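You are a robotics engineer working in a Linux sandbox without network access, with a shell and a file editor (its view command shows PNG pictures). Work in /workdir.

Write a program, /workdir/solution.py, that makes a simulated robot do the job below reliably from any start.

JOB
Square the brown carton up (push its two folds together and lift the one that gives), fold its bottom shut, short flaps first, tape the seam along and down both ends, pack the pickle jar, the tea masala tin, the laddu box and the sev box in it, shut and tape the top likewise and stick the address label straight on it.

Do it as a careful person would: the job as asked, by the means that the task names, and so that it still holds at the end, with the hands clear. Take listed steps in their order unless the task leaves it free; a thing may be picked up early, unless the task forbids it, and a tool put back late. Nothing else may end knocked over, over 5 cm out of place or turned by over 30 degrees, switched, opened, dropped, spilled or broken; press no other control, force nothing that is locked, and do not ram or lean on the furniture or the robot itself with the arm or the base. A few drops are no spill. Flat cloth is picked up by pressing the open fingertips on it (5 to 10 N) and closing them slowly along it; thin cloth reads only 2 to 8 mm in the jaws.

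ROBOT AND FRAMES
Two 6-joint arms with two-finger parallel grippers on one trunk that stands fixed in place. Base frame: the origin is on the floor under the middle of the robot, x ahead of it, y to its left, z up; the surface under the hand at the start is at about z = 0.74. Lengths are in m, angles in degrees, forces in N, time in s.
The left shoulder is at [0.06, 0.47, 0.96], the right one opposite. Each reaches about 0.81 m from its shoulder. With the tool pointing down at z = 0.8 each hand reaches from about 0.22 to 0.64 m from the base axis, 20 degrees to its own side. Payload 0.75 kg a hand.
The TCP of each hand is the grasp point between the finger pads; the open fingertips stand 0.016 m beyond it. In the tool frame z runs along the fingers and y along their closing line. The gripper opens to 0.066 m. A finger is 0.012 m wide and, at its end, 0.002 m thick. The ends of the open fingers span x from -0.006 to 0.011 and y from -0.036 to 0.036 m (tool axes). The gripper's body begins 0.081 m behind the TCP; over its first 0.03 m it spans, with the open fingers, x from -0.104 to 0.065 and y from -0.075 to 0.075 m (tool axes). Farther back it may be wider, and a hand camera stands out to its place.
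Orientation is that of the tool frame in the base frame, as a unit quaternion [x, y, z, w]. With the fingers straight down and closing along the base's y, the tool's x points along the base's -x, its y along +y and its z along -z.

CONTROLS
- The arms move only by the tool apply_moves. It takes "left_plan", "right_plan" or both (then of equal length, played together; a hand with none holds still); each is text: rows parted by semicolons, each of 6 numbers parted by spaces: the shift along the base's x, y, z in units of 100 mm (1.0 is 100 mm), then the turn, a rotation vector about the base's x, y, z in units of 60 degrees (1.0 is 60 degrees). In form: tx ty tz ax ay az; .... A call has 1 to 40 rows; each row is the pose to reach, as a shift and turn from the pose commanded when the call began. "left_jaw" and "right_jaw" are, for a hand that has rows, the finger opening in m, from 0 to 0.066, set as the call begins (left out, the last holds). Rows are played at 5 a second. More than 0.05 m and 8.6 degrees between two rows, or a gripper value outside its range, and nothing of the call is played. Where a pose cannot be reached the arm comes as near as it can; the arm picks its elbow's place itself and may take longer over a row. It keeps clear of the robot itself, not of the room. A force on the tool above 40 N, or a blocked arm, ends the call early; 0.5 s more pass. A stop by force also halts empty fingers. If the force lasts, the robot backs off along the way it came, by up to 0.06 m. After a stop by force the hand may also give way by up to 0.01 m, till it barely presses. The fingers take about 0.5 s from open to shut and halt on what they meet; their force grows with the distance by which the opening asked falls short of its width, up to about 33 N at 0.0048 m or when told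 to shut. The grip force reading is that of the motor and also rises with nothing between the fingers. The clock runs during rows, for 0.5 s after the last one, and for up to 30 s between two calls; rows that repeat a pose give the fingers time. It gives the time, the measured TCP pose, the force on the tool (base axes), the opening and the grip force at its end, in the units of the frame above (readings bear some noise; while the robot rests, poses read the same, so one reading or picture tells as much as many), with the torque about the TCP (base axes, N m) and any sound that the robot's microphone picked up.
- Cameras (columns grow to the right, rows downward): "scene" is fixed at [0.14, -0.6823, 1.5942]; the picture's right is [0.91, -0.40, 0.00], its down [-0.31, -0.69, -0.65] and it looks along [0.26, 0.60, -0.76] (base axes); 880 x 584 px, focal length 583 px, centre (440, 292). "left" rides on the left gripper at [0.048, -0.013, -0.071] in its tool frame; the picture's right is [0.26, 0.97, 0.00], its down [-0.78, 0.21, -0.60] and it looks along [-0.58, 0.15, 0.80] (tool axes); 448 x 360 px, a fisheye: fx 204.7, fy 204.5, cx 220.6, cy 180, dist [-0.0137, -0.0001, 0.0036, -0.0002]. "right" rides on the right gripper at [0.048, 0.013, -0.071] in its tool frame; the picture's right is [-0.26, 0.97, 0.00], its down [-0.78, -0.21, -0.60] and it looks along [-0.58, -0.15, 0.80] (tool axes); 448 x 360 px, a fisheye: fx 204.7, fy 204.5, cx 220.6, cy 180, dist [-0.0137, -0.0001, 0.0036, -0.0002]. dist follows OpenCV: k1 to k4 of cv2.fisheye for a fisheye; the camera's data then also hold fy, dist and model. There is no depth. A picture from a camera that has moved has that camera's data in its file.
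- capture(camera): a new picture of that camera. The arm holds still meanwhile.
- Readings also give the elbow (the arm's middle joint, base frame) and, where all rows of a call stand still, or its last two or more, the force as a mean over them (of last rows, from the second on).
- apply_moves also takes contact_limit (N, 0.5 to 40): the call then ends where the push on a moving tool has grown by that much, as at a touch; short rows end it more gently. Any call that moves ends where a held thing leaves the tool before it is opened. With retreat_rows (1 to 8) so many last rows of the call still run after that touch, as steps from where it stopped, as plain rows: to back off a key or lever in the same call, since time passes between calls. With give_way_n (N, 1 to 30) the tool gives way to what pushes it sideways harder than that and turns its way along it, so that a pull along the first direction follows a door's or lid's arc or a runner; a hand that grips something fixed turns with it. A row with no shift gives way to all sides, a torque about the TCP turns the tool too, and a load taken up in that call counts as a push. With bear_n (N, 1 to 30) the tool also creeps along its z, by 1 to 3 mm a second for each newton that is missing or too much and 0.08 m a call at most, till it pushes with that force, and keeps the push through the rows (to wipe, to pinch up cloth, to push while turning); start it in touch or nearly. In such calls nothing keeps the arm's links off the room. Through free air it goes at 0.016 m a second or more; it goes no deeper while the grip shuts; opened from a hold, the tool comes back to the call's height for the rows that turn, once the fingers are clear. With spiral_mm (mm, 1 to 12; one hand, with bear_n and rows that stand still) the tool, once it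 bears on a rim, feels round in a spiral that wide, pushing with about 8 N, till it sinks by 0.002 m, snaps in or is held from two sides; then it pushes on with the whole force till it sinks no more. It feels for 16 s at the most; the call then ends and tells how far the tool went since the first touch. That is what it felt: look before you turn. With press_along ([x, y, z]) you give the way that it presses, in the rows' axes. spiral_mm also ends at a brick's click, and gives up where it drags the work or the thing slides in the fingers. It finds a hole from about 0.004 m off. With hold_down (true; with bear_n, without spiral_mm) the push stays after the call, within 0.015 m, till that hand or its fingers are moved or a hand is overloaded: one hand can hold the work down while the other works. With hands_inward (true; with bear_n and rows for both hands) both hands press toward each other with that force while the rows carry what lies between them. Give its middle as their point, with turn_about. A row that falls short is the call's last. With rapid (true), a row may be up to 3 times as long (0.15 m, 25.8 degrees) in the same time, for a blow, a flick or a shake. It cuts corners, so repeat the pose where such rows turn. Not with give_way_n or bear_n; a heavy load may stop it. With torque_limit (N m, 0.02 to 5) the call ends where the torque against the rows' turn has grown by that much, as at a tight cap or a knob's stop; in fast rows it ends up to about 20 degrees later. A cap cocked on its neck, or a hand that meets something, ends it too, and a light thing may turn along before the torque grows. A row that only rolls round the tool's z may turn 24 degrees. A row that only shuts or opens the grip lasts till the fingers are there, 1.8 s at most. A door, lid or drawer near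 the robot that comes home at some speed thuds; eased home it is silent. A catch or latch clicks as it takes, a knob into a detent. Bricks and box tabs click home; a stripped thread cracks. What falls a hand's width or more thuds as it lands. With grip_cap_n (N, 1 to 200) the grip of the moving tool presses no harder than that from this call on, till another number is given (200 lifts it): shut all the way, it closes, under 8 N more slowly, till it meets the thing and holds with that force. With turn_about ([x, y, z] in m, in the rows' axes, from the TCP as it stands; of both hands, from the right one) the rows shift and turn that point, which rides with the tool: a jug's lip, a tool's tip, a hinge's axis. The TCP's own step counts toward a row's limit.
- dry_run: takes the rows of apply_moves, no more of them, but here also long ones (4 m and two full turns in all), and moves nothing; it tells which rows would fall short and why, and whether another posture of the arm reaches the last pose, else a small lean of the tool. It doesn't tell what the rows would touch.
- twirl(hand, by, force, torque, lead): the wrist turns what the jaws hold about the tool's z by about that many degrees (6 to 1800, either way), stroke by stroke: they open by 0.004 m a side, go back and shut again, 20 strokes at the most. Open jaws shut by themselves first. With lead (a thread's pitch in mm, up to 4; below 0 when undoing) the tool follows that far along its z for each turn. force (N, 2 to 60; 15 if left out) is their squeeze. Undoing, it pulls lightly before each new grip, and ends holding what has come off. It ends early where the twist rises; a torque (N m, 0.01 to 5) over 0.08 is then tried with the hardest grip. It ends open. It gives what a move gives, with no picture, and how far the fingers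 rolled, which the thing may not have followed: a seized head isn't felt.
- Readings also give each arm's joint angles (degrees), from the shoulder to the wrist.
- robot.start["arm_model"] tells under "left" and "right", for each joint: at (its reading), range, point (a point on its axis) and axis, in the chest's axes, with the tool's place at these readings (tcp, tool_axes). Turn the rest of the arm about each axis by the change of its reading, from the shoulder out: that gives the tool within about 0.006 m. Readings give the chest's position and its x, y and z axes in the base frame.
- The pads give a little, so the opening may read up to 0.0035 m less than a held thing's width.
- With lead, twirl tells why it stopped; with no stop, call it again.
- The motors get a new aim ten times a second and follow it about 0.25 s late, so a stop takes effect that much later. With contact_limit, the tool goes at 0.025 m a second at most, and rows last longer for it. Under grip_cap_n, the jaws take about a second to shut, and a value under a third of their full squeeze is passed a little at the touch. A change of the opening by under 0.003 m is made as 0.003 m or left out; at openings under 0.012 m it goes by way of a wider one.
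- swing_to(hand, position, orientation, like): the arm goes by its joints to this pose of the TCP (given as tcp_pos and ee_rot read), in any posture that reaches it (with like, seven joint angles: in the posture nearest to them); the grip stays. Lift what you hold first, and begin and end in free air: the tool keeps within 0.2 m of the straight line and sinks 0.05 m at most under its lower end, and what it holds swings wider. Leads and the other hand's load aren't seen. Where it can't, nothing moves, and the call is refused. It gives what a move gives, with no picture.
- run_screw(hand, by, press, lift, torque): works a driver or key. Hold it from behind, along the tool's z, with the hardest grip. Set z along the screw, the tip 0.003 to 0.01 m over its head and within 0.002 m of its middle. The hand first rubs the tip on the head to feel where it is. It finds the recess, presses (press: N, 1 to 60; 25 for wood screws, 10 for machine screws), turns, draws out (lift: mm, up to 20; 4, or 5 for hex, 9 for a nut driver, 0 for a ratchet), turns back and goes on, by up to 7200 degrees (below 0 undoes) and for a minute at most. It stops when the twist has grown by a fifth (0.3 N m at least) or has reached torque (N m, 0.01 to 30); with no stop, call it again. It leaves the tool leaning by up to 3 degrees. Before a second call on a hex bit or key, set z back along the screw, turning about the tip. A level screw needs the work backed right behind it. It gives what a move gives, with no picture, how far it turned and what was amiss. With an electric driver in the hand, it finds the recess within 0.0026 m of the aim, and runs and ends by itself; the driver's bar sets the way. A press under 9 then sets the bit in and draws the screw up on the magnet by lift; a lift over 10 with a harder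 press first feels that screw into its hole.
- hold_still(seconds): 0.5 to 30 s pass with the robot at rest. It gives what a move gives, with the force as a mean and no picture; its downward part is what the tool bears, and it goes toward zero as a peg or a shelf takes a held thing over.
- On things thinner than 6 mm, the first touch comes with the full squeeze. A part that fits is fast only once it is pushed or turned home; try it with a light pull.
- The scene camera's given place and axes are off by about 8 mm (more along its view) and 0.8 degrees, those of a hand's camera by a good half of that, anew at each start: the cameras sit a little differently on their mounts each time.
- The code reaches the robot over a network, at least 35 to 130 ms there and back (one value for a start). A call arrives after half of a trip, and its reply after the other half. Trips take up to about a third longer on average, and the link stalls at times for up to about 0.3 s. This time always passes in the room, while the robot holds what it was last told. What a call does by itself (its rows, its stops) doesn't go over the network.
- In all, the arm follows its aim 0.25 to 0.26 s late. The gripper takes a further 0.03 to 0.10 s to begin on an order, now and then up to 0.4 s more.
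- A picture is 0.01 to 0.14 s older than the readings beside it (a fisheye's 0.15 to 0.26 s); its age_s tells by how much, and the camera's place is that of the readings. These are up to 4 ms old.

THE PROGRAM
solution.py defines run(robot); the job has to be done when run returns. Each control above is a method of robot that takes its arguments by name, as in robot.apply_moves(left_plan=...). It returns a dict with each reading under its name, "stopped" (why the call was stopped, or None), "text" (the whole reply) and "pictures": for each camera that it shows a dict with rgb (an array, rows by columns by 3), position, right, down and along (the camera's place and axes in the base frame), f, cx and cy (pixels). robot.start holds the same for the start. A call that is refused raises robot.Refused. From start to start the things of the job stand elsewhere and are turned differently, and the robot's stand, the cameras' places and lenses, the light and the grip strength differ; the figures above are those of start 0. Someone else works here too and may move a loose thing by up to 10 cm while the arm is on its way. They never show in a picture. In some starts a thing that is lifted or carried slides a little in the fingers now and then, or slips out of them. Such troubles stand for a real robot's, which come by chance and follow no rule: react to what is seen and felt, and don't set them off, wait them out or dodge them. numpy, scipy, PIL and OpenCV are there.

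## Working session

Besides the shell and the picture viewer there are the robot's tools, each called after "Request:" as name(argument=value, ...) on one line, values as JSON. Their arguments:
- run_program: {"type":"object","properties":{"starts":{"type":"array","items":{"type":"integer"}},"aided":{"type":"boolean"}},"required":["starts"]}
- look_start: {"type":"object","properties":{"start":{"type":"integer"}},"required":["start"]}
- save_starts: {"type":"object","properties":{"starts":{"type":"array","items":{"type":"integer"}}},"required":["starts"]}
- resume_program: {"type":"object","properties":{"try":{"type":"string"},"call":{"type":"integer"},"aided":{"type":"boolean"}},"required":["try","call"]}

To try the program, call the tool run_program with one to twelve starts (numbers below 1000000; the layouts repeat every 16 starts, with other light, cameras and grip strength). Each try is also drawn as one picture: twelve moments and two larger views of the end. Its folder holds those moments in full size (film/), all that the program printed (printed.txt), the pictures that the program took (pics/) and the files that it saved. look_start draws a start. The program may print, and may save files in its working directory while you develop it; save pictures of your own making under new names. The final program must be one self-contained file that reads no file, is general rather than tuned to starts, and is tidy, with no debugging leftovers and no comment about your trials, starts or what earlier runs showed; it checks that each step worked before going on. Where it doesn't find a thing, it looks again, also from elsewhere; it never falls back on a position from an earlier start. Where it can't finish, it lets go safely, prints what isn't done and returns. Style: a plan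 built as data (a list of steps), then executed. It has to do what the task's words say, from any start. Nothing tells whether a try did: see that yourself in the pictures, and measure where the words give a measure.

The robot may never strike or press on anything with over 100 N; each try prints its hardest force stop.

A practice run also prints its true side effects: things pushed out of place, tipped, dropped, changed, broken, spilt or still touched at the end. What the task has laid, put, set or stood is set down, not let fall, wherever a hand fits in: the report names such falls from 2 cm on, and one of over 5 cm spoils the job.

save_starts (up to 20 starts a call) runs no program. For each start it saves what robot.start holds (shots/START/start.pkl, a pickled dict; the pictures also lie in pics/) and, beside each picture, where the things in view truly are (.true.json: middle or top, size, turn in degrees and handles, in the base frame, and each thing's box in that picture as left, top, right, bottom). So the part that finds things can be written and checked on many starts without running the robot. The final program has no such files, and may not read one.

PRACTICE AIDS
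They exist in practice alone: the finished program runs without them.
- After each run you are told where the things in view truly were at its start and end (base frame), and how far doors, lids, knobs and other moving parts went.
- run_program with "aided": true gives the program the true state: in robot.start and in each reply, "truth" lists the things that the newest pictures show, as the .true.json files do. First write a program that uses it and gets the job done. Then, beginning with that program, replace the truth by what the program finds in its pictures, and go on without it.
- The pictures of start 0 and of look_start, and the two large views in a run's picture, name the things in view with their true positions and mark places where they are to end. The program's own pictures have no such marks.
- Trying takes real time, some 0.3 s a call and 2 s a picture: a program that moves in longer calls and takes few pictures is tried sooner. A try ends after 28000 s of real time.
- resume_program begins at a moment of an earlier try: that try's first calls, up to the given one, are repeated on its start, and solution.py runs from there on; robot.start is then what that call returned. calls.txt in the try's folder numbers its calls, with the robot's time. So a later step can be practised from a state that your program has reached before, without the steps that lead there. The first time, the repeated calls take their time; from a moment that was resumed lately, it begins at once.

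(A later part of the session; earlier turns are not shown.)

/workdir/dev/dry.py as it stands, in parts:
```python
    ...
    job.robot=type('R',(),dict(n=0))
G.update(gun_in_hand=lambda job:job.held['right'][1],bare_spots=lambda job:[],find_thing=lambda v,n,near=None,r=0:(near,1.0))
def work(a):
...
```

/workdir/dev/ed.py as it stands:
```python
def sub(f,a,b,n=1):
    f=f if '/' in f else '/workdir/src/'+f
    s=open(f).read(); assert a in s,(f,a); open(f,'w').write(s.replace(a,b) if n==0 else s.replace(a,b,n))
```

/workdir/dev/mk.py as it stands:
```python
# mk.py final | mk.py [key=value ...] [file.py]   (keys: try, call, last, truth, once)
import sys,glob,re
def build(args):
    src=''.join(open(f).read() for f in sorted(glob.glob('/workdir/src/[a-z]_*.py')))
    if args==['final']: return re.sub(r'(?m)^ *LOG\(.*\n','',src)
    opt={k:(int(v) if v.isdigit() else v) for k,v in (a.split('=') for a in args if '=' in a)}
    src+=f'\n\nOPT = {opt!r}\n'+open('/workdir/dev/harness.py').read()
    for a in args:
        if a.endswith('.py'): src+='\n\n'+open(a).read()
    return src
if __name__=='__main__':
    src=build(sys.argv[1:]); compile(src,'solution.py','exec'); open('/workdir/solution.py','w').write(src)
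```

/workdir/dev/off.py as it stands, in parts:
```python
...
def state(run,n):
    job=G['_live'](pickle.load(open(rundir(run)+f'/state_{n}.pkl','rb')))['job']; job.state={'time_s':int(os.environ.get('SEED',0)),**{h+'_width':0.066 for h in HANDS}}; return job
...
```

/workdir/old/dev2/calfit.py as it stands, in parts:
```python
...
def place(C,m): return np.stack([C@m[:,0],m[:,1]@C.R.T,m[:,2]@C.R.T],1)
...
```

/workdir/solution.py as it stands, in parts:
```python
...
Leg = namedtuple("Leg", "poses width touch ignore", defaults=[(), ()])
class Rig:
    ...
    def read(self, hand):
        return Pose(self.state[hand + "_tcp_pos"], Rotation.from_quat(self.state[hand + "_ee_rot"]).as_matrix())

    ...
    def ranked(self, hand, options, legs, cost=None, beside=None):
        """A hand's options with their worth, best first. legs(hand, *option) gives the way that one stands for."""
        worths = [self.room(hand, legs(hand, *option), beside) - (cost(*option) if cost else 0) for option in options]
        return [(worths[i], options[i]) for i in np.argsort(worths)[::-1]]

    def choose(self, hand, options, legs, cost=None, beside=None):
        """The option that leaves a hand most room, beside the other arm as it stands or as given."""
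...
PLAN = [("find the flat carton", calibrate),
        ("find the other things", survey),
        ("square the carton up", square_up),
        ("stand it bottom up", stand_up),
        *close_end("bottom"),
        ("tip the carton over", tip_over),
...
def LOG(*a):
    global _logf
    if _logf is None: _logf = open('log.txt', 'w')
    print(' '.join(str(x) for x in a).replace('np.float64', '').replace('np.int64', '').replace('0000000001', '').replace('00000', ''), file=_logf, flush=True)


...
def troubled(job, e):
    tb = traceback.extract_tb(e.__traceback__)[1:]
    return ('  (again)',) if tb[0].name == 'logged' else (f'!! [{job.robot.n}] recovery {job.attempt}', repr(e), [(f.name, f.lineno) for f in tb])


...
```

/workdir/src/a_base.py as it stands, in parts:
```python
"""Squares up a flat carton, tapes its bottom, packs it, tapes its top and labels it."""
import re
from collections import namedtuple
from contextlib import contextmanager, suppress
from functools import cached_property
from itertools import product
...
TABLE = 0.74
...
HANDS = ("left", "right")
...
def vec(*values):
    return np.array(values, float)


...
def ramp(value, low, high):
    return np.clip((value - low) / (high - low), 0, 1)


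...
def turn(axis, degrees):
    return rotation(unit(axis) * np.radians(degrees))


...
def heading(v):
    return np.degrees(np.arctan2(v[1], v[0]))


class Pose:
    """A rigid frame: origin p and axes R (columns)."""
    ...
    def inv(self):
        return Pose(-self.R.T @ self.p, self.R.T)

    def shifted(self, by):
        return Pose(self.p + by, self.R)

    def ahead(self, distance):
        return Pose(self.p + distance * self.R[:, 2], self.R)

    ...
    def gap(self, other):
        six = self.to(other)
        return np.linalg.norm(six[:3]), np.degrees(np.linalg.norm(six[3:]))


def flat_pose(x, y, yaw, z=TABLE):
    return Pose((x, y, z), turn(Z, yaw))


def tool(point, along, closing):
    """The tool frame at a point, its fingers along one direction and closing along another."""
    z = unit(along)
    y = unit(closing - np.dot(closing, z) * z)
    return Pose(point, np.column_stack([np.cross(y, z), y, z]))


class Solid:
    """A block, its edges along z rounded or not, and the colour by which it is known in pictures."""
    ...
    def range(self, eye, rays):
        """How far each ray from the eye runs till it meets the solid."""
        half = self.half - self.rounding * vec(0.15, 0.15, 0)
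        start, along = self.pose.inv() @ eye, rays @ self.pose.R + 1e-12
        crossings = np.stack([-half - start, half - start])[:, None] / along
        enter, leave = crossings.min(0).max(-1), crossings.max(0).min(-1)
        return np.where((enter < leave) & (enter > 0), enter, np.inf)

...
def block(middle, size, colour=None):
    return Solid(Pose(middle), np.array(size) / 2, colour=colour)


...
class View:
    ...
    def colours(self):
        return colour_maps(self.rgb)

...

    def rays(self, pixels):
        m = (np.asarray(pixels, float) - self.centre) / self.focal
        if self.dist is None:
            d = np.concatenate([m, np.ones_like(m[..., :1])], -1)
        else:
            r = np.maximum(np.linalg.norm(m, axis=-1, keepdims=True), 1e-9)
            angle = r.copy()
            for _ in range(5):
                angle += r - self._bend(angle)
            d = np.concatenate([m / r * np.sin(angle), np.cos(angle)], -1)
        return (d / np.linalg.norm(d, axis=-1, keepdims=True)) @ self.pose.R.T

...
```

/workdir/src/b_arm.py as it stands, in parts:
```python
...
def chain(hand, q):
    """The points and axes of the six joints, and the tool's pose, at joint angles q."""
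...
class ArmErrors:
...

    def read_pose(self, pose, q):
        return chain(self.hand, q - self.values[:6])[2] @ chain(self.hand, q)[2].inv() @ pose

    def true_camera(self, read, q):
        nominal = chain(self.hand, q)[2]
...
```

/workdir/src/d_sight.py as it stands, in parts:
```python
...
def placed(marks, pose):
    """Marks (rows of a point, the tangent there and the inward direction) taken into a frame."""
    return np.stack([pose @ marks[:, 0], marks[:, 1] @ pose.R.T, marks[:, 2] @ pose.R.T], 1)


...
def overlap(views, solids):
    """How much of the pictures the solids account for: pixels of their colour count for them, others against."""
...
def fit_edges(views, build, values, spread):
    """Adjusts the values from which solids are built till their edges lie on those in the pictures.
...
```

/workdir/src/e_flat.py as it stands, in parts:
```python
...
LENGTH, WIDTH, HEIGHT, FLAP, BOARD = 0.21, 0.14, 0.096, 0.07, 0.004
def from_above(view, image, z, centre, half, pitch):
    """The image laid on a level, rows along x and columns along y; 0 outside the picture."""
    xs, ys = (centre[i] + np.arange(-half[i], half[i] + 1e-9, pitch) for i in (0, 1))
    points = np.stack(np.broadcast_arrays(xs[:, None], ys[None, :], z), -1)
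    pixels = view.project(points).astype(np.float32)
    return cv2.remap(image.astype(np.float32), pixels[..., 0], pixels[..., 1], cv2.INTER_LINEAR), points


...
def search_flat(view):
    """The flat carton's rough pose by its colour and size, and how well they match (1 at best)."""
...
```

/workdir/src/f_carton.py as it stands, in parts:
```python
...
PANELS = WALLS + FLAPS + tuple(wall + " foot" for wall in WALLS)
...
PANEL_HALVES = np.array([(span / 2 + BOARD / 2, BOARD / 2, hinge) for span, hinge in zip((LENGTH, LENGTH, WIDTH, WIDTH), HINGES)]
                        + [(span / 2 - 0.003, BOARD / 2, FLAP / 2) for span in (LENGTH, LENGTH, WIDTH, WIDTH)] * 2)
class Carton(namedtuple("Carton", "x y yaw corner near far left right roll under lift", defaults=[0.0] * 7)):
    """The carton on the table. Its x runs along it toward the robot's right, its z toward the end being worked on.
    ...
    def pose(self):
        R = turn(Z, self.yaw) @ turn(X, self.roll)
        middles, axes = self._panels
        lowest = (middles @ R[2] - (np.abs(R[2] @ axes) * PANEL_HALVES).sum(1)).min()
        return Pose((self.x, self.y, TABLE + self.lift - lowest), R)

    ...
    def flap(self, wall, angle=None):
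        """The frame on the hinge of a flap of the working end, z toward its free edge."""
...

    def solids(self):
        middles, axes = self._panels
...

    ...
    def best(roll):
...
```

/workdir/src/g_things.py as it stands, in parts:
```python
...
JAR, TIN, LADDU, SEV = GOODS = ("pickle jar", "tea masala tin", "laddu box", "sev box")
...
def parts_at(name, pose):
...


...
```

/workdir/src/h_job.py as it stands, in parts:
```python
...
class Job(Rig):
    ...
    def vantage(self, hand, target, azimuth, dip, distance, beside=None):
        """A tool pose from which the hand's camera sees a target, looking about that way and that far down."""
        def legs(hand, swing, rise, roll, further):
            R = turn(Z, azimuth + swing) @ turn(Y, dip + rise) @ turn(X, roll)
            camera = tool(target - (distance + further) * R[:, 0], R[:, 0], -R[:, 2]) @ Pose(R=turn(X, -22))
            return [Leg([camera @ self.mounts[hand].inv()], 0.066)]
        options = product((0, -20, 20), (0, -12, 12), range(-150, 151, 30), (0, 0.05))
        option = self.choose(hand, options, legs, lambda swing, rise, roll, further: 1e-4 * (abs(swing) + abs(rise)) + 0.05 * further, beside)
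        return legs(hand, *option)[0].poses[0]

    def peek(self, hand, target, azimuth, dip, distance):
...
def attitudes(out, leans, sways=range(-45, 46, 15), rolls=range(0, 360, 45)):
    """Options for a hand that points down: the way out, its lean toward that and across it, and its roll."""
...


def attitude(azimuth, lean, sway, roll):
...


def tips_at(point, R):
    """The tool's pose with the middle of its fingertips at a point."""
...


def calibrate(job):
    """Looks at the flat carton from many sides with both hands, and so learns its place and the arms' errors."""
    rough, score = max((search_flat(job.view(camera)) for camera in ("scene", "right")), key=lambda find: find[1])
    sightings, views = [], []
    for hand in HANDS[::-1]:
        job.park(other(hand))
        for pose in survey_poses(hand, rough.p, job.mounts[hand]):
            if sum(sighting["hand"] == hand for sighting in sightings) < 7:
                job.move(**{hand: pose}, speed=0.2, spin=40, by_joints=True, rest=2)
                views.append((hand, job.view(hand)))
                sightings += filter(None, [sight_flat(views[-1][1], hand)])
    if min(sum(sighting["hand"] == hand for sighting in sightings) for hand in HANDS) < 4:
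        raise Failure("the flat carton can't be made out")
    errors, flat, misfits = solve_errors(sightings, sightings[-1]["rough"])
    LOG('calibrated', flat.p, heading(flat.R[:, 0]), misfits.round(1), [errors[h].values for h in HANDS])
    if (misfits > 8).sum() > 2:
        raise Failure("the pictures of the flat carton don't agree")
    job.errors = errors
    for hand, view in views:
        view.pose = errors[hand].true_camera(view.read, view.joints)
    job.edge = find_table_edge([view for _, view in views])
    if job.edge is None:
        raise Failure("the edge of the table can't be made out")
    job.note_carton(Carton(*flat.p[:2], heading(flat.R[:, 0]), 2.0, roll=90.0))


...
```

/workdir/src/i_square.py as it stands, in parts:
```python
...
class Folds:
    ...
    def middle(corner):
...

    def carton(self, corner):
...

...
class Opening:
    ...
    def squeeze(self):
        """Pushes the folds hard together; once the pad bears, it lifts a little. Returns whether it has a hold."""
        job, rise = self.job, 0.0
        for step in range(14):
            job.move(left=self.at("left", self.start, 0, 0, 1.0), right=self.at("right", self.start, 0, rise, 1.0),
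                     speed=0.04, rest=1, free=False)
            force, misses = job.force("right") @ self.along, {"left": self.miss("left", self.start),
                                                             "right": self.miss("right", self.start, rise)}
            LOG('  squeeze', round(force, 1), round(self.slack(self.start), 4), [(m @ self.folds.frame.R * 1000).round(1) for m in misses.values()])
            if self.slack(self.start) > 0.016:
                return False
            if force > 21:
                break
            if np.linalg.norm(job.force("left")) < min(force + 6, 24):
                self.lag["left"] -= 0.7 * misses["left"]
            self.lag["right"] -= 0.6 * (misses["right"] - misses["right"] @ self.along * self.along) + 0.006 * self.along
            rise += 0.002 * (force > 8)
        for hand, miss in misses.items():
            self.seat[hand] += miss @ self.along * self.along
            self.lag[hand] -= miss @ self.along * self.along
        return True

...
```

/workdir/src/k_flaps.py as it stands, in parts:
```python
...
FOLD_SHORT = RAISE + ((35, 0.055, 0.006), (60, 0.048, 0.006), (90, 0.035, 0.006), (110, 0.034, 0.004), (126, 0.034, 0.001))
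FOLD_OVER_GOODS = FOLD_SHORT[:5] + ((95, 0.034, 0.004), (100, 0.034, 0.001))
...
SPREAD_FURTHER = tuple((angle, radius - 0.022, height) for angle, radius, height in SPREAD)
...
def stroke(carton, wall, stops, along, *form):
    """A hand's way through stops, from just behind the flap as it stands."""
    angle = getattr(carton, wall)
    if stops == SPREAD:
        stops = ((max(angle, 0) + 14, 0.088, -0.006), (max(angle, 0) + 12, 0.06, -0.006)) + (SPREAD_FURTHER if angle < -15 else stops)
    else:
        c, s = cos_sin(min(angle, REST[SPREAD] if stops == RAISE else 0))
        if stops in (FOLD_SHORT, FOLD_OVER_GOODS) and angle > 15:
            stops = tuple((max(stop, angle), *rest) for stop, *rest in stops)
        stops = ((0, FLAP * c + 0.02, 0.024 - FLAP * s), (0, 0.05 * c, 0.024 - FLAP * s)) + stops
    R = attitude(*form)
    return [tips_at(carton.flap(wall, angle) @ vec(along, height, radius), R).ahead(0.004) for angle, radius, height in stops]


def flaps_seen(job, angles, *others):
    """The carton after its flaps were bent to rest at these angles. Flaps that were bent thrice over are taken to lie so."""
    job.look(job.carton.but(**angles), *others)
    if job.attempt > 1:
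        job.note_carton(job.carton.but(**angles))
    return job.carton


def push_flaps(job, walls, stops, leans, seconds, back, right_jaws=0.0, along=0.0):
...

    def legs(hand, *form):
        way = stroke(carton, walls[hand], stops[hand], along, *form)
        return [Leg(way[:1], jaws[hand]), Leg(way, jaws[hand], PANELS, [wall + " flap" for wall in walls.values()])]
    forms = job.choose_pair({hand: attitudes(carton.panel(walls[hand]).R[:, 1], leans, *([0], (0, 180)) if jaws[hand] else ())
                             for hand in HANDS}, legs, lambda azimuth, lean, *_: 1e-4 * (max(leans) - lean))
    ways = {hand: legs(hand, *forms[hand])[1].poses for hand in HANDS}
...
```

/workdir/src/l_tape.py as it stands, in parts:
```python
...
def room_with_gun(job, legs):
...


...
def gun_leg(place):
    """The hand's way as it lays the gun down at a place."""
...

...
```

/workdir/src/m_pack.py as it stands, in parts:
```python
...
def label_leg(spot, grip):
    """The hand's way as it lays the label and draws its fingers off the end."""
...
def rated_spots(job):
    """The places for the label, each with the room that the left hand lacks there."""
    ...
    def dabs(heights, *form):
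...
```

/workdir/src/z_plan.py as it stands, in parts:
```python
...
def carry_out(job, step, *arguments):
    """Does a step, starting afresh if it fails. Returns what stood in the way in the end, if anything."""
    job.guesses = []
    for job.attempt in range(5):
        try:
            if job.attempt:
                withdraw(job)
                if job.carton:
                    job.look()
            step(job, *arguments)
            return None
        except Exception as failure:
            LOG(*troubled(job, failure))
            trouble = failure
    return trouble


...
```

```bash
cd /workdir; sed -n 1,136p src/d_sight.py; cat src/e_flat.py; sed -n 1,53p src/g_things.py; sed -n 1,2p src/c_rig.py
```

```text
# ---------------------------------------------------------------- finding shapes in pictures

def colour_maps(rgb):
    """For each colour that things are known by, how well each pixel shows it, from 0 to 1.

    In glare, card pales to cream and then to white, and the pink box to a white patch on the tray or in the carton."""
    smooth = cv2.GaussianBlur(rgb.astype(np.float32), (0, 0), 0.7)
    level = (smooth + 1) / np.maximum(np.percentile(smooth, 99.5, axis=(0, 1)), 190).astype(np.float32)
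    r, g, b = np.moveaxis(np.log(smooth + 8), 2, 0)
    glare, blown = ramp(level[..., 0], 0.91, 0.96), ramp(level.min(2), 0.87, 0.91)
    table = ramp(2 * g - r - b, 0.03, 0.07) * ramp(2 * g - r - b, 0.3, 0.22) * ramp(r - b, 0.25, 0.18)
    plain = table * ramp(smooth[..., 1], 70, 130) * ramp(level[..., 1], 0.95, 0.87)
    cast = ((r - b) * plain).sum() / (plain.sum() + 500) * ramp(level[..., 2], 0.99, 0.88)
    r, b = r - cast / 2, b + cast / 2
    rg, gb = r - g, g - b
    cream = glare * ramp(np.minimum(r - b, np.log(level[..., 0] / level[..., 2])), 0.04, 0.16)
    warmth = np.maximum(ramp(1.5 * rg + gb + 0.12 * glare, 0.02, 0.56) * ramp(gb, -0.02, 0.08), 0.8 * cream)
    orange = ramp(gb, 0.2, 0.75) * ramp(rg + 0.15 * glare, 0.05, 0.25)
    blue = ramp(b - r, 0.2, 0.8) * ramp(gb, 0.0, -0.15)
    pink = ramp(rg - gb + 0.15 * glare, 0.03, 0.35) * ramp(gb, 0.08, -0.02) * ramp(rg, 0.9, 0.6) * ramp(smooth[..., 0] - smooth[..., 1], 5, 20)
    enclosed = (filled(orange > 0.6) | ndimage.binary_fill_holes(warmth > 0.4)) > filled(blue > 0.4)
    return {"card": np.maximum(warmth * ramp(gb, 0.62, 0.4) * ramp(rg, 0.75, 0.5), 0.27 * blown),
            "table": ramp(rg, 0.04, 0.0) * ramp(2 * gb - rg, -0.02, 0.08),
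            "red": ramp(rg - 0.8 * np.abs(gb), 0.15, 0.7),
            "orange": orange,
            "green": ramp(-rg, 0.12, 0.55) * ramp(gb, -0.05, 0.1),
            "pink": np.maximum(pink, 0.55 * blown * enclosed),
            "blue": blue,
            "white": ramp(smooth.min(2), 120, 225) * ramp(gb - rg, 0.09, 0.03),
            "slate": ramp(b - r, 0.03, 0.17) * ramp(gb - rg, 0.08, 0.03) * ramp(smooth[..., 0], 200, 140),
            "light": np.log(smooth.sum(2) + 40)}


def filled(mask):
    """The mask with each of its patches filled out to its hull, so that print on a thing counts as part of it."""
    patches = cv2.morphologyEx(mask.astype(np.uint8), cv2.MORPH_CLOSE, np.ones((5, 5), np.uint8))
    for patch in cv2.findContours(patches, cv2.RETR_EXTERNAL, cv2.CHAIN_APPROX_SIMPLE)[0]:
        cv2.fillConvexPoly(patches, cv2.convexHull(patch), 1)
    return patches


def sample(image, pixels):
    return ndimage.map_coordinates(image, [pixels[..., 1], pixels[..., 0]], order=1, mode="nearest")


def placed(marks, pose):
    """Marks (rows of a point, the tangent there and the inward direction) taken into a frame."""
    return np.stack([pose @ marks[:, 0], marks[:, 1] @ pose.R.T, marks[:, 2] @ pose.R.T], 1)


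def trace(view, image, marks, reach, kind="fall"):
    """Looks across each mark for a fall of the image toward the outer side, a step either way or a thin valley.

    Returns the pixel found, the normal there and the strength of the find: 0 if there is none, -1 if it is hidden."""
    at = view.project(marks[:, 0])
    tangent = view.project(marks[:, 0] + 0.001 * marks[:, 1]) - at
    tangent /= np.linalg.norm(tangent, axis=1, keepdims=True) + 1e-9
    normal = tangent[:, ::-1] * vec(1, -1)
    inward = view.project(marks[:, 0] + 0.001 * marks[:, 2]) - at
    normal *= np.where((normal * inward).sum(1) > 0, -1.0, 1.0)[:, None]
    steps = np.arange(-reach - 4, reach + 4.01, 0.5)
    across = at[:, None] + steps[None, :, None] * normal[:, None]
    profile = np.mean([sample(image, across + k * tangent[:, None]) for k in (-2, -1, 0, 1, 2)], axis=0)
    if kind == "valley":
        response = ndimage.gaussian_filter1d(profile, 3.0, order=2, axis=1) * 30
    else:
        response = -ndimage.gaussian_filter1d(profile, 2.0, order=1, axis=1) * 6
        response = np.abs(response) if kind == "step" else response
    weighted = response * (np.abs(steps) <= reach) * (1 - 0.4 * (steps / reach) ** 2)
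    best = np.clip(weighted.argmax(1), 1, len(steps) - 2)
    low, mid, high = (response[np.arange(len(best)), best + k] for k in (-1, 0, 1))
    offset = steps[best] + 0.5 * np.clip(0.5 * (low - high) / np.minimum(low - 2 * mid + high, -1e-9), -1, 1)
    found = at + offset[:, None] * normal
    strength = np.where((mid >= low) & (mid >= high) & view.shows(found), np.maximum(mid, 0), 0.0)
    return found, normal, np.where(view.shows(at), strength, -1.0)


def overlap(views, solids):
    """How much of the pictures the solids account for: pixels of their colour count for them, others against."""
    solids = [solid for solid in solids if solid.colour]
    corners = [solid.corners() for solid in solids]
    colours = list(dict.fromkeys(solid.colour for solid in solids))
    total = 0.0
    for view in views:
        pixels = np.clip(8 * view.project(np.concatenate(corners)) - 4, -3e4, 3e4).astype(np.int32)
        painted = np.zeros(view.evidence(colours[0]).shape, np.uint8)
        for solid, points in zip(solids, np.split(pixels, np.cumsum([len(c) for c in corners]))):
            cv2.fillConvexPoly(painted, cv2.convexHull(points), 1 + colours.index(solid.colour), shift=4)
        total += sum(view.evidence(colour)[painted == 1 + i].sum() for i, colour in enumerate(colours))
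    return total


def climb(score, values, steps):
    """Betters the values one at a time, in ever smaller steps."""
    values, best = np.array(values, float), score(values)
    for size in (1.0, 0.5, 0.25, 0.12):
        for _ in range(8):
            before = best
            for move in np.r_[np.diag(steps), -np.diag(steps)] * size:
                trial = score(values + move)
                if trial > best:
                    values, best = values + move, trial
            if best == before:
                break
    return values, best


def edge_finds(view, solids, reach, only=None):
    """Where the picture shows the solids' edges: (solid's index, its marks, pixels, normals, weights) for each."""
    finds = []
    for index, solid in enumerate(solids):
        marks = solid.outline(view.pose.p, 0.008) if solid.colour and only in (None, index) else []
        if not len(marks):
            continue
        point, tangent, inward = np.moveaxis(placed(marks, solid.pose), 1, 0)
        outward = np.cross(tangent, point - view.pose.p)
        outward *= -np.sign((outward * inward).sum(1, keepdims=True)) / np.linalg.norm(outward, axis=1, keepdims=True)
        rays = point + 0.003 * outward - view.pose.p
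        depth = np.linalg.norm(rays, axis=1)
        rays /= depth[:, None]
        behind = np.array([each.range(view.pose.p, rays) - depth for each in solids])
        alike = behind[[each.colour == solid.colour for each in solids]].min(0)
        steepness = np.abs(rays @ solid.pose.R[:, solid.half.argmin()]) + 1e-6
        for chosen, image, kind, weight in (
                (np.isinf(alike) & (behind.min(0) > -0.01), view.colours[solid.colour], "fall", 1.0),
                (np.isfinite(alike) & (alike * steepness > 0.01), view.colours["light"], "step", 0.5)):
            if chosen.any():
                found, normal, strength = trace(view, image, placed(marks[chosen], solid.pose), reach, kind)
                unknown = (strength < 0) | (sample(view.murk, found) > 0.5) & (solid.colour == "card")
                weights = np.where(unknown, np.nan, weight * ramp(strength, 0.03, 0.12))
                finds.append((index, marks[chosen, 0], found, normal, weights))
    return finds




# ---------------------------------------------------------------- the flat carton and the calibration on it

LENGTH, WIDTH, HEIGHT, FLAP, BOARD = 0.21, 0.14, 0.096, 0.07, 0.004


def from_above(view, image, z, centre, half, pitch):
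    """The image laid on a level, rows along x and columns along y; 0 outside the picture."""
    xs, ys = (centre[i] + np.arange(-half[i], half[i] + 1e-9, pitch) for i in (0, 1))
    points = np.stack(np.broadcast_arrays(xs[:, None], ys[None, :], z), -1)
    pixels = view.project(points).astype(np.float32)
    return cv2.remap(image.astype(np.float32), pixels[..., 0], pixels[..., 1], cv2.INTER_LINEAR), points


def along(segments):
    """Marks along segments, each given by its start, its end and the inward direction."""
    marks = []
    for a, b, inward in segments:
        length = np.linalg.norm(b - a)
        marks += [(a + (b - a) * t / length, (b - a) / length, inward)
                  for t in np.linspace(0.004, length - 0.004, int(length / 0.008))]
    return np.array(marks)


def flat_marks():
    """The outline and the creases of the flat carton's upper layer; x runs along it from the short wall."""
    def at(u, v):
        return vec(u, v, min(0.0125, 0.0076 + (u + 0.175) / 28))
    edges = [(at(-0.1746, -0.044), at(-0.1746, 0.044), X), (at(0.175, -0.044), at(0.175, 0.044), -X)]
    lines = []
    for s in (-1, 1):
        edges += [(at(-0.172, s * 0.1145), at(-0.038, s * 0.1145), -s * Y),
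                  (at(-0.032, s * 0.118), at(0.172, s * 0.118), -s * Y),
                  (at(-0.172, s * 0.05), at(-0.172, s * 0.114), X),
                  (at(0.1717, s * 0.05), at(0.1717, s * 0.118), -X)]
        lines += [(at(-0.172, s * 0.0439), at(-0.038, s * 0.0439), Y),
                  (at(-0.032, s * 0.0478), at(0.172, s * 0.0478), Y),
                  (at(-0.035, s * 0.05), at(-0.035, s * 0.112), X)]
    return along(edges), along(lines)


def search_flat(view):
    """The flat carton's rough pose by its colour and size, and how well they match (1 at best)."""
    pitch = 0.006
    evidence = (2 * view.colours["card"] - 1) * (1 - view.hidden)
    plan, points = from_above(view, evidence, TABLE + 0.01, (0.42, 0.0), (0.45, 0.55), pitch)
    grid = np.stack(np.meshgrid(*[np.arange(-40, 41) * pitch] * 2, indexing="ij"), -1)
    best = (-1.0, None)
    for yaw in range(-140, -39, 4):
        outside = (np.abs(grid @ turn(Z, yaw)[:2, :2]) - (0.175, 0.117)).max(-1)
        template = (outside < 0).astype(np.float32) - ((outside > 0) & (outside < 0.025))
        score = cv2.filter2D(plan, -1, template / np.abs(template).sum(), borderType=cv2.BORDER_CONSTANT)
        i, j = np.unravel_index(score.argmax(), score.shape)
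        if score[i, j] > best[0]:
            best = (score[i, j], flat_pose(*points[i, j, :2], yaw))
    return best[1], best[0]


def resect_flat(view, carton):
    """The camera's pose in the flat carton's frame and that pose's covariance, or None."""
    edges, lines = (placed(marks, carton) for marks in flat_marks())
    rgb, first = view.rgb.astype(np.float32), view.pose
    for reach in (18, 12, 7, 4, 3, 2.5):
        if reach > 3:
            finds = [(edges, *trace(view, view.colours["card"], edges, reach), 0.1)]
        else:
            finds = [(edges, *trace(view, rgb[..., 0] - 0.5 * rgb[..., 2], edges, reach), 12),
                     (lines, *trace(view, rgb.mean(2), lines, reach, "valley"), 3)]
        marks, found, normal = (np.concatenate([f[k][f[3] > f[4]] for f in finds]) for k in range(3))

        def misfit(six):
            gaps = ((view.project(marks[:, 0], first.nudged(six)) - found) * normal).sum(1)
            return np.r_[gaps, six * np.repeat([12, 3], 3) * reach]
        fit = least_squares(misfit, first.to(view.pose), loss="cauchy", f_scale=reach / 6, x_scale=0.01)
        view.pose = first.nudged(fit.x)
    seen, view.pose = view.pose, first
    if (np.abs(fit.fun[:-6]) < 0.7).sum() < 110:
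        return None
    axes = np.kron(np.eye(2), carton.R)
    return carton.inv() @ seen, axes.T @ np.linalg.inv(fit.jac.T @ fit.jac) @ axes * 0.25


def solve_errors(sightings, carton):
    """The errors of both arms and the carton's pose that explain the sightings, and each one's misfit."""
    floor = np.diag([0.0004 ** 2] * 3 + [0.0012 ** 2] * 3)
    weights = [np.linalg.inv(np.linalg.cholesky(s["covariance"] + floor)) for s in sightings]

    def unpack(x):
        errors = {hand: ArmErrors(hand, x[12 * i:12 * i + 12] * ArmErrors.SPREAD) for i, hand in enumerate(HANDS)}
        return errors, carton.nudged(vec(x[24], x[25], 0, 0, 0, 5 * x[26]) * 0.05)

    def misfit(x):
        errors, pose = unpack(x)
        return np.concatenate([w @ s["camera"].to(pose.inv() @ errors[s["hand"]].true_camera(s["read"], s["joints"]))
                               for w, s in zip(weights, sightings)] + [x])
    fit = least_squares(misfit, np.zeros(27), loss="soft_l1", f_scale=2.0, max_nfev=25)
    return *unpack(fit.x), np.linalg.norm(fit.fun[:-27].reshape(-1, 6), axis=1)


def sight_flat(view, hand):
    rough, score = search_flat(view)
    result = resect_flat(view, rough) if score > 0.35 else None
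    if result is None:
        return None
    return dict(hand=hand, read=view.read, joints=view.joints, camera=result[0], covariance=result[1], rough=rough)


def survey_poses(hand, target, mount):
    """Tool poses that look at a target from many sides and so tell most about the arm's errors, and some to spare."""
    gaze = mount.R @ unit(vec(0, -0.3, 1))
    toward = heading(target - shoulder(hand))
    choices = []
    for lean, swing, roll, distance in np.array(np.meshgrid(
            (10, 30, 50), range(-120, 121, 40), range(-120, 121, 30), (0.22, 0.3))).reshape(4, -1).T:
        R = turn(Z, toward + swing) @ turn(Y, 90 - lean) @ turn(X, roll - swing) @ TOOL_AXES
        pose = Pose(target - R @ (distance * gaze + mount.p), R)
        q, spare = joints_for(hand, pose)
        body = pose @ HAND_CORNERS
        if (spare > 0.02 and abs(q[3]) < 80 and abs(q[5]) < 125 and 25 < q[4] < 105 and (R @ gaze)[2] < -0.7
                and body[:, 2].min() > 0.87 and (body[:, 0] - 0.5 * (body[:, 2] - TABLE)).max() < 0.48
                and body[:, 0].min() > 0.17):
            effect = np.c_[jacobian(hand, q, pose @ mount.p), np.kron(np.eye(2), R)] * ArmErrors.SPREAD
            choices.append((pose, q, effect / np.repeat([0.0015, 0.003], 3)[:, None]))
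    known, chosen = np.eye(12), []
    for _ in range(min(16, len(choices))):
        choice = choices.pop(int(np.argmax([np.linalg.slogdet(known + c[2].T @ c[2])[1] for c in choices])))
        known += choice[2].T @ choice[2]
        chosen.append(choice)
    return [c[0] for c in sorted(chosen[:7], key=lambda c: c[1][5] + 0.5 * c[1][3]) + chosen[7:]]


def parked(hand):
    return tool(vec(0.33, 0.43 * SIDE[hand], 1.02), -Z, Y)


# ---------------------------------------------------------------- the other things

JAR, TIN, LADDU, SEV = GOODS = ("pickle jar", "tea masala tin", "laddu box", "sev box")
GUN, LABEL = "tape gun", "address label"
TRAY = TABLE + 0.004
LABEL_SIZE = vec(0.114, 0.076, 0.0006)

# The hand that looks after a thing, the height of its frame at rest, the turns it may have and its parts from the bottom up.
Thing = namedtuple("Thing", "hand level yaws parts")
THINGS = {
    JAR: Thing("left", TRAY + 0.036, [0], [drum((0, 0, 0), 0.026, 0.072), drum((0, 0, 0.029), 0.0225, 0.014, "red")]),
    TIN: Thing("left", TRAY + 0.035, [0], [drum((0, 0, 0), 0.028, 0.07), drum((0, 0, 0.03), 0.028, 0.01, "green")]),
    LADDU: Thing("left", TRAY + 0.02, [0, 60, 120], [block((0, 0, 0), (0.05, 0.085, 0.04), "pink")]),
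    SEV: Thing("left", TRAY + 0.0225, [0, 60, 120], [block((0, 0, 0), (0.045, 0.08, 0.045), "blue")]),
    GUN: Thing("right", TABLE + 0.029, [-30, -10, 10, 30], [
        block((-0.02, 0.008, 0), (0.066, 0.042, 0.052)), block((-0.11, 0.04, -0.027), (0.16, 0.06, 0.004)),
        Solid(Pose((-0.235, 0.034, -0.001), turn(Y, 90)), (0.014, 0.011, 0.065), 0.006, "red"),
        drum((-0.11, 0.0605, 0), 0.052, 0.048, "orange"), drum((-0.11, 0.0605, 0.0235), 0.0365, 0.002, "red")]),
    LABEL: Thing("right", TABLE + 0.075, [-30, -10, 10, 30], [
        block((-0.03, 0, -0.004), (0.008, 0.1, 0.006)), block((0.0275, 0, -0.038), (0.107, 0.117, 0.074), "slate"),
        block((0, 0, 0), LABEL_SIZE, "white")]),
}
ZONES = {"left": (vec(0.46, 0.33), (0.2, 0.26)), "right": (vec(0.44, -0.38), (0.24, 0.26))}


def parts_at(name, pose):
    return [part.placed(pose) for part in THINGS[name].parts]


def focus(name):
    """The middle of the parts by which a thing is known, in its own frame."""
    return np.mean([part.pose.p for part in THINGS[name].parts if part.colour], axis=0)


def find_thing(views, name, near=None, reach=0.12):
    """Where a thing rests, within reach of a pose or anywhere on its side of the table, and how well it fits there."""
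    thing = THINGS[name]
    middle, half = (near @ focus(name), (reach, reach)) if near else ZONES[thing.hand]

    def pose(x, y, yaw, z=thing.level):
        return flat_pose(x, y, yaw, z) @ Pose(focus(name) * (-1, -1, 0))

    def score(values):
        return overlap(views, parts_at(name, pose(*values))) if (np.abs(values[:2] - middle[:2]) < np.add(half, 0.06)).all() else -np.inf
    grid = product(*(middle[i] + np.arange(-half[i], half[i] + 0.001, 0.02) for i in (0, 1)),
                   thing.yaws if reach else [heading(near.R[:, 0])])
    rough = max((climb(score, start, (0.015, 0.015, 15)) for start in sorted(grid, key=score)[-4:]), key=lambda c: c[1])[0]
    values, quality = fit_edges(views, lambda values: parts_at(name, pose(*values)), (*rough, thing.level), vec(0.01, 0.01, 10, 0.003))
    return pose(*values[:3], np.clip(values[3], thing.level - 0.007, thing.level + 0.005)), quality
```

```bash
cd /workdir; cat > /tmp/e.py <<'E'
import sys; sys.path.insert(0,'/workdir/dev')
from ed import sub
sub('z_plan.py','''            LOG(*troubled(job, failure))
            trouble = failure
''','''            LOG(*troubled(job, failure))
            trouble = failure
            print(f"At {job.state['time_s']:.0f} s {trouble}.")
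''')
sub('z_plan.py','''print(f"At {job.state['time_s']:.0f} s {trouble}.")''','''print(f"Hitch at {job.state['time_s']:.0f} s: {trouble}.")''')
E
python3 /tmp/e.py; python3 dev/mk.py final; awk 'length>130{print FILENAME":"FNR": "length": "$0}' solution.py | cut -c1-220; python3 - <<'E'
import ast,re,collections
s=open('/workdir/solution.py').read(); t=ast.parse(s)
cnt=collections.Counter(re.findall(r'[A-Za-z_]\w*',re.sub(r'"""[\s\S]*?"""|#.*','',s)))
defs=set()
for n in ast.walk(t):
    if isinstance(n,(ast.FunctionDef,ast.ClassDef)): defs.add(n.name)
    if isinstance(n,ast.Name) and isinstance(n.ctx,ast.Store): defs.add(n.id)
    if isinstance(n,ast.Attribute) and isinstance(n.ctx,ast.Store): defs.add(n.attr)
    if isinstance(n,(ast.Import,ast.ImportFrom)): defs|={a.asname or a.name for a in n.names}
print('once:',[d for d in defs if cnt[d]<2])
for f in ast.walk(t):
    if isinstance(f,ast.FunctionDef):
        st={n.id for n in ast.walk(f) if isinstance(n,ast.Name) and isinstance(n.ctx,ast.Store)}
        ld={n.id for n in ast.walk(f) if isinstance(n,ast.Name) and isinstance(n.ctx,ast.Load)}
        if st-ld-{'_'}: print(f.name,st-ld-{'_'})
E
python3 -m pyflakes solution.py 2>&1 | head; grep -n "LOG\|truth\|open(" solution.py
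```

```text
solution.py:137: 135:             out[..., :2] = np.linalg.norm(np.maximum(out[..., :2] + self.rounding, 0), axis=-1, keepdims=True) * (1, 0) - self.rounding
solution.py:677: 143:     pink = ramp(rg - gb + 0.15 * glare, 0.03, 0.35) * ramp(gb, 0.08, -0.02) * ramp(rg, 0.9, 0.6) * ramp(smooth[..., 0] - smooth[..., 1], 5, 20)
solution.py:1018: 132:         return [Solid(Pose(p, R), half, colour="card") for p, R, half in zip(self.pose @ middles, self.pose.R @ axes, PANEL_HALVES)]
solution.py:1030: 132:     return max((Carton(*place, *carton[3:]) for place in places if place[0] < 0.56), key=lambda each: overlap(views, each.solids()))
solution.py:1128: 137:         return overlap(views, parts_at(name, pose(*values))) if (np.abs(values[:2] - middle[:2]) < np.add(half, 0.06)).all() else -np.inf
solution.py:1132: 135:     values, quality = fit_edges(views, lambda values: parts_at(name, pose(*values)), (*rough, thing.level), vec(0.01, 0.01, 10, 0.003))
solution.py:1165: 135:     layers = [from_above(view, view.colours["table"] * (1 - view.hidden), TABLE, (0.55, -0.45), (0.37, 0.35), 0.005) for view in views]
solution.py:1245: 142:         option = self.choose(hand, options, legs, lambda swing, rise, roll, further: 1e-4 * (abs(swing) + abs(rise)) + 0.05 * further, beside)
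solution.py:1380: 137:     job.solids["tray"] = [block((0, 0, 0.006), (0.215, 0.215, 0.012)).placed(flat_pose(*middle[:2], heading(job.places[LADDU].R[:, 0])))]
solution.py:1635: 131:     choices = {hand: job.ranked(hand, options, legs, lambda lean, sway, flip: 2e-4 * (abs(lean - 24) + sway))[0] for hand in HANDS}
solution.py:1666: 132:     return carton.flap(wall) @ tool(vec(along, 0, FLAP - depth), turn(Y, slant) @ -Z, Y * flip).ahead(-away * (0.024 + 1.3 * depth))
solution.py:1785: 132:     best = [(*job.ranked(hand, options, legs, lambda spot, azimuth, lean, sway, roll: 2e-4 * abs(sway))[0], hand) for hand in HANDS]
solution.py:1800: 139:     """Shoves the carton about, if need be, till the room that is asked for is there. Short straight pushes from the near side are best."""
solution.py:1866: 134:         stops = ((max(angle, 0) + 14, 0.088, -0.006), (max(angle, 0) + 12, 0.06, -0.006)) + (SPREAD_FURTHER if angle < -15 else stops)
solution.py:2101: 136:         return (min(room, room_with_gun(job, [gun_leg(spot)])) if room > 0.005 else room - 0.1) - np.dot(spot.gap(place), (0.008, 5e-5))
solution.py:2427: 135:     return [spot @ grip.shifted(vec(0.1 - np.sqrt(0.01 - height ** 2), 0, height)) for height in (0.07, 0.06, 0.05, 0.04, 0.03, 0.024)]
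solution.py:2491: 132:     spot, _ = job.choose("right", rated_spots(job), lambda hand, spot, lack: [label_leg(spot, grip)], lambda spot, lack: 0.7 * lack)
solution.py:2545: 137:     choice = (attitudes(spot.R[:, 0], range(-40, 41, 10), [0], (0, 180)), lambda hand, *form: [Leg(dabs([0.003], *form), 0.054, PANELS)],
once: ['read_pose', 'on_level', 'HEIGHT', '__matmul__']
calibrate {'score'}
squeeze {'step'}
python3.13: No module named pyflakes
311:    """What lies between an arm's readings and the truth: the joints' zeros and the camera's seat."""
```

```bash
cd /workdir; grep -n "read_pose\|on_level\|HEIGHT" dev/harness.py dev/fake.py dev/dry.py dev/reg.py | head; grep -n "\.rays(" src/*; cat > /tmp/e.py <<'E'
import sys; sys.path.insert(0,'/workdir/dev')
from ed import sub
sub('a_base.py','''            out[..., :2] = np.linalg.norm(np.maximum(out[..., :2] + self.rounding, 0), axis=-1, keepdims=True) * (1, 0) - self.rounding
''','''            from_core = np.linalg.norm(np.maximum(out[..., :2] + self.rounding, 0), axis=-1, keepdims=True)
            out[..., :2] = from_core * (1, 0) - self.rounding
''')
s=open('/workdir/src/a_base.py').read(); i=s.index('\n    def rays(self, pixels):'); open('/workdir/src/a_base.py','w').write(s[:i])
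sub('b_arm.py','''    def read_pose(self, pose, q):
        return chain(self.hand, q - self.values[:6])[2] @ chain(self.hand, q)[2].inv() @ pose

''','')
sub('e_flat.py','LENGTH, WIDTH, HEIGHT, FLAP, BOARD = 0.21, 0.14, 0.096, 0.07, 0.004','LENGTH, WIDTH, FLAP, BOARD = 0.21, 0.14, 0.07, 0.004')
sub('d_sight.py','''    pink = ramp(rg - gb + 0.15 * glare, 0.03, 0.35) * ramp(gb, 0.08, -0.02) * ramp(rg, 0.9, 0.6) * ramp(smooth[..., 0] - smooth[..., 1], 5, 20)
''','''    pink = (ramp(rg - gb + 0.15 * glare, 0.03, 0.35) * ramp(gb, 0.08, -0.02) * ramp(rg, 0.9, 0.6)
            * ramp(smooth[..., 0] - smooth[..., 1], 5, 20))
''')
sub('f_carton.py','''        return [Solid(Pose(p, R), half, colour="card") for p, R, half in zip(self.pose @ middles, self.pose.R @ axes, PANEL_HALVES)]
''','''        return [Solid(Pose(p, R), half, colour="card")
                for p, R, half in zip(self.pose @ middles, self.pose.R @ axes, PANEL_HALVES)]
''')
sub('f_carton.py','''    return max((Carton(*place, *carton[3:]) for place in places if place[0] < 0.56), key=lambda each: overlap(views, each.solids()))
''','''    cartons = (Carton(*place, *carton[3:]) for place in places if place[0] < 0.56)
    return max(cartons, key=lambda each: overlap(views, each.solids()))
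''')
sub('g_things.py','''        return overlap(views, parts_at(name, pose(*values))) if (np.abs(values[:2] - middle[:2]) < np.add(half, 0.06)).all() else -np.inf
''','''        within = (np.abs(values[:2] - middle[:2]) < np.add(half, 0.06)).all()
        return overlap(views, parts_at(name, pose(*values))) if within else -np.inf
''')
sub('g_things.py','''    values, quality = fit_edges(views, lambda values: parts_at(name, pose(*values)), (*rough, thing.level), vec(0.01, 0.01, 10, 0.003))
''','''    values, quality = fit_edges(views, lambda values: parts_at(name, pose(*values)), (*rough, thing.level),
                                vec(0.01, 0.01, 10, 0.003))
''')
sub('g_things.py','''    layers = [from_above(view, view.colours["table"] * (1 - view.hidden), TABLE, (0.55, -0.45), (0.37, 0.35), 0.005) for view in views]
''','''    layers = [from_above(view, view.colours["table"] * (1 - view.hidden), TABLE, (0.55, -0.45), (0.37, 0.35), 0.005)
              for view in views]
''')
sub('h_job.py','''        options = product((0, -20, 20), (0, -12, 12), range(-150, 151, 30), (0, 0.05))
        option = self.choose(hand, options, legs, lambda swing, rise, roll, further: 1e-4 * (abs(swing) + abs(rise)) + 0.05 * further, beside)
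        return legs(hand, *option)[0].poses[0]
''','''
        def cost(swing, rise, roll, further):
            return 1e-4 * (abs(swing) + abs(rise)) + 0.05 * further
        options = product((0, -20, 20), (0, -12, 12), range(-150, 151, 30), (0, 0.05))
        return legs(hand, *self.choose(hand, options, legs, cost, beside))[0].poses[0]
''')
sub('h_job.py','''    job.solids["tray"] = [block((0, 0, 0.006), (0.215, 0.215, 0.012)).placed(flat_pose(*middle[:2], heading(job.places[LADDU].R[:, 0])))]
''','''    tray = flat_pose(*middle[:2], heading(job.places[LADDU].R[:, 0]))
    job.solids["tray"] = [block((0, 0, 0.006), (0.215, 0.215, 0.012)).placed(tray)]
''')
sub('h_job.py','rough, score = max((search_flat(job.view(camera))','rough, _ = max((search_flat(job.view(camera))')
sub('i_square.py','for step in range(14):','for _ in range(14):')
sub('i_square.py','''    choices = {hand: job.ranked(hand, options, legs, lambda lean, sway, flip: 2e-4 * (abs(lean - 24) + sway))[0] for hand in HANDS}
''','''    choices = {hand: job.ranked(hand, options, legs, lambda lean, sway, flip: 2e-4 * (abs(lean - 24) + sway))[0]
               for hand in HANDS}
''')
sub('j_carry.py','''    return carton.flap(wall) @ tool(vec(along, 0, FLAP - depth), turn(Y, slant) @ -Z, Y * flip).ahead(-away * (0.024 + 1.3 * depth))
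''','''    grip = tool(vec(along, 0, FLAP - depth), turn(Y, slant) @ -Z, Y * flip)
    return carton.flap(wall) @ grip.ahead(-away * (0.024 + 1.3 * depth))
''')
sub('j_carry.py','''    best = [(*job.ranked(hand, options, legs, lambda spot, azimuth, lean, sway, roll: 2e-4 * abs(sway))[0], hand) for hand in HANDS]
''','''    best = [(*job.ranked(hand, options, legs, lambda spot, azimuth, lean, sway, roll: 2e-4 * abs(sway))[0], hand)
            for hand in HANDS]
''')
sub('j_carry.py','''    """Shoves the carton about, if need be, till the room that is asked for is there. Short straight pushes from the near side are best."""
''','''    """Shoves the carton about, if need be, till there is the room asked for, best by short pushes from the near side."""
''')
sub('k_flaps.py','''        stops = ((max(angle, 0) + 14, 0.088, -0.006), (max(angle, 0) + 12, 0.06, -0.006)) + (SPREAD_FURTHER if angle < -15 else stops)
''','''        approach = ((max(angle, 0) + 14, 0.088, -0.006), (max(angle, 0) + 12, 0.06, -0.006))
        stops = SPREAD_FURTHER if angle < -15 else stops
''')
sub('k_flaps.py','''        if stops in (FOLD_SHORT, FOLD_OVER_GOODS) and angle > 15:
            stops = tuple((max(stop, angle), *rest) for stop, *rest in stops)
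        stops = ((0, FLAP * c + 0.02, 0.024 - FLAP * s), (0, 0.05 * c, 0.024 - FLAP * s)) + stops
    R = attitude(*form)
    return [tips_at(carton.flap(wall, angle) @ vec(along, height, radius), R).ahead(0.004) for angle, radius, height in stops]
''','''        approach = ((0, FLAP * c + 0.02, 0.024 - FLAP * s), (0, 0.05 * c, 0.024 - FLAP * s))
        if stops in (FOLD_SHORT, FOLD_OVER_GOODS) and angle > 15:
            stops = tuple((max(stop, angle), *rest) for stop, *rest in stops)
    R = attitude(*form)
    return [tips_at(carton.flap(wall, angle) @ vec(along, height, radius), R).ahead(0.004)
            for angle, radius, height in approach + stops]
''')
sub('l_tape.py','''        return (min(room, room_with_gun(job, [gun_leg(spot)])) if room > 0.005 else room - 0.1) - np.dot(spot.gap(place), (0.008, 5e-5))
''','''        room = min(room, room_with_gun(job, [gun_leg(spot)])) if room > 0.005 else room - 0.1
        return room - np.dot(spot.gap(place), (0.008, 5e-5))
''')
sub('m_pack.py','''    return [spot @ grip.shifted(vec(0.1 - np.sqrt(0.01 - height ** 2), 0, height)) for height in (0.07, 0.06, 0.05, 0.04, 0.03, 0.024)]
''','''    heights = (0.07, 0.06, 0.05, 0.04, 0.03, 0.024)
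    return [spot @ grip.shifted(vec(0.1 - np.sqrt(0.01 - height ** 2), 0, height)) for height in heights]
''')
sub('m_pack.py','''    spot, _ = job.choose("right", rated_spots(job), lambda hand, spot, lack: [label_leg(spot, grip)], lambda spot, lack: 0.7 * lack)
''','''    spot, _ = job.choose("right", rated_spots(job), lambda hand, spot, lack: [label_leg(spot, grip)],
                         lambda spot, lack: 0.7 * lack)
''')
sub('m_pack.py','''    choice = (attitudes(spot.R[:, 0], range(-40, 41, 10), [0], (0, 180)), lambda hand, *form: [Leg(dabs([0.003], *form), 0.054, PANELS)],
              lambda azimuth, lean, *_: 1e-4 * abs(lean))
''','''
    def legs(hand, *form):
        return [Leg(dabs([0.003], *form), 0.054, PANELS)]
    choice = attitudes(spot.R[:, 0], range(-40, 41, 10), [0], (0, 180)), legs, lambda azimuth, lean, *_: 1e-4 * abs(lean)
''')
sub('k_flaps.py','''    """The carton after its flaps were bent to rest at these angles. Flaps that were bent thrice over are taken to lie so."""''',
'''    """The carton after its flaps were bent to rest at these angles. Once bent three times, they are taken to lie so."""''')
sub('a_base.py','"""Squares up a flat carton, tapes its bottom, packs it, tapes its top and labels it."""','''"""Squares up a flat carton, tapes its bottom, packs it, tapes its top and labels it.

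The steps are listed in PLAN, at the end. Each finds what it needs with the hand cameras, picks the poses that leave
the arms most room, checks its result and raises Failure if that is amiss; it is then begun afresh.
"""''')
E
python3 /tmp/e.py; tail -5 src/a_base.py; python3 dev/mk.py; cd dev; (python3 dry.py 6,12,14,22,24,26,27 '094_start20[02]' 2>&1 | tail -20 | cut -c1-200); cd ..; python3 dev/mk.py final; awk 'length>130' solution.py
```

```text
src/a_base.py:246:        d = self.rays(pixels)
        if self.dist is None:
            return q[..., :2] / np.maximum(q[..., 2:], 1e-3) * self.focal + self.centre
        r = np.maximum(np.linalg.norm(q[..., :2], axis=-1, keepdims=True), 1e-9)
        angle = np.minimum(np.arctan2(r, q[..., 2:]), 1.7)
        return q[..., :2] / r * self._bend(angle) * self.focal + self.centre
94_start200 L8 step 6 2s []
94_start202 L10 step 6 2s []
94_start200 L8 step 12 1s []
94_start202 L10 step 12 1s []
94_start200 L8 step 14 1s []
94_start202 L10 step 14 1s []
94_start200 L8 step 22 2s []
94_start202 L10 step 22 2s []
94_start200 L8 step 24 1s ["TypeError('<lambda>() takes 1 positional argument but 2 were given')"]
94_start202 L10 step 24 1s ["TypeError('<lambda>() takes 1 positional argument but 2 were given')"]
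94_start200 L8 step 26 2s []
94_start202 L10 step 26 2s []
94_start200 L8 step 27 0s []
94_start202 L10 step 27 0s []
```

```bash
cd /workdir; grep -n "gun_in_hand" dev/*.py; sed -i 's/gun_in_hand = lambda job:/gun_in_hand = lambda job, *a:/' dev/harness.py; sed -i "s/'gun_in_hand'\] *= *lambda job:/'gun_in_hand']=lambda job,*a:/; s/gun_in_hand=lambda job:/gun_in_hand=lambda job,*a:/" dev/dry.py; python3 dev/mk.py; cd dev; (python3 dry.py 24 '094_start20[02]' 2>&1 | tail -20 | cut -c1-200); cd ..; python3 dev/mk.py final; cp -r src old/src_097; cp solution.py old/solution_097.py; grep -c . solution.py; grep -n "^ *$" solution.py | wc -l; python3 -c "
import ast;ast.parse(open('/workdir/solution.py').read())"
```

```text
dev/dry.py:21:G.update(gun_in_hand=lambda job:job.held['right'][1],bare_spots=lambda job:[],find_thing=lambda v,n,near=None,r=0:(near,1.0))
94_start200 L8 step 24 1s ['narrow route']
94_start202 L10 step 24 1s []
2150
499
```

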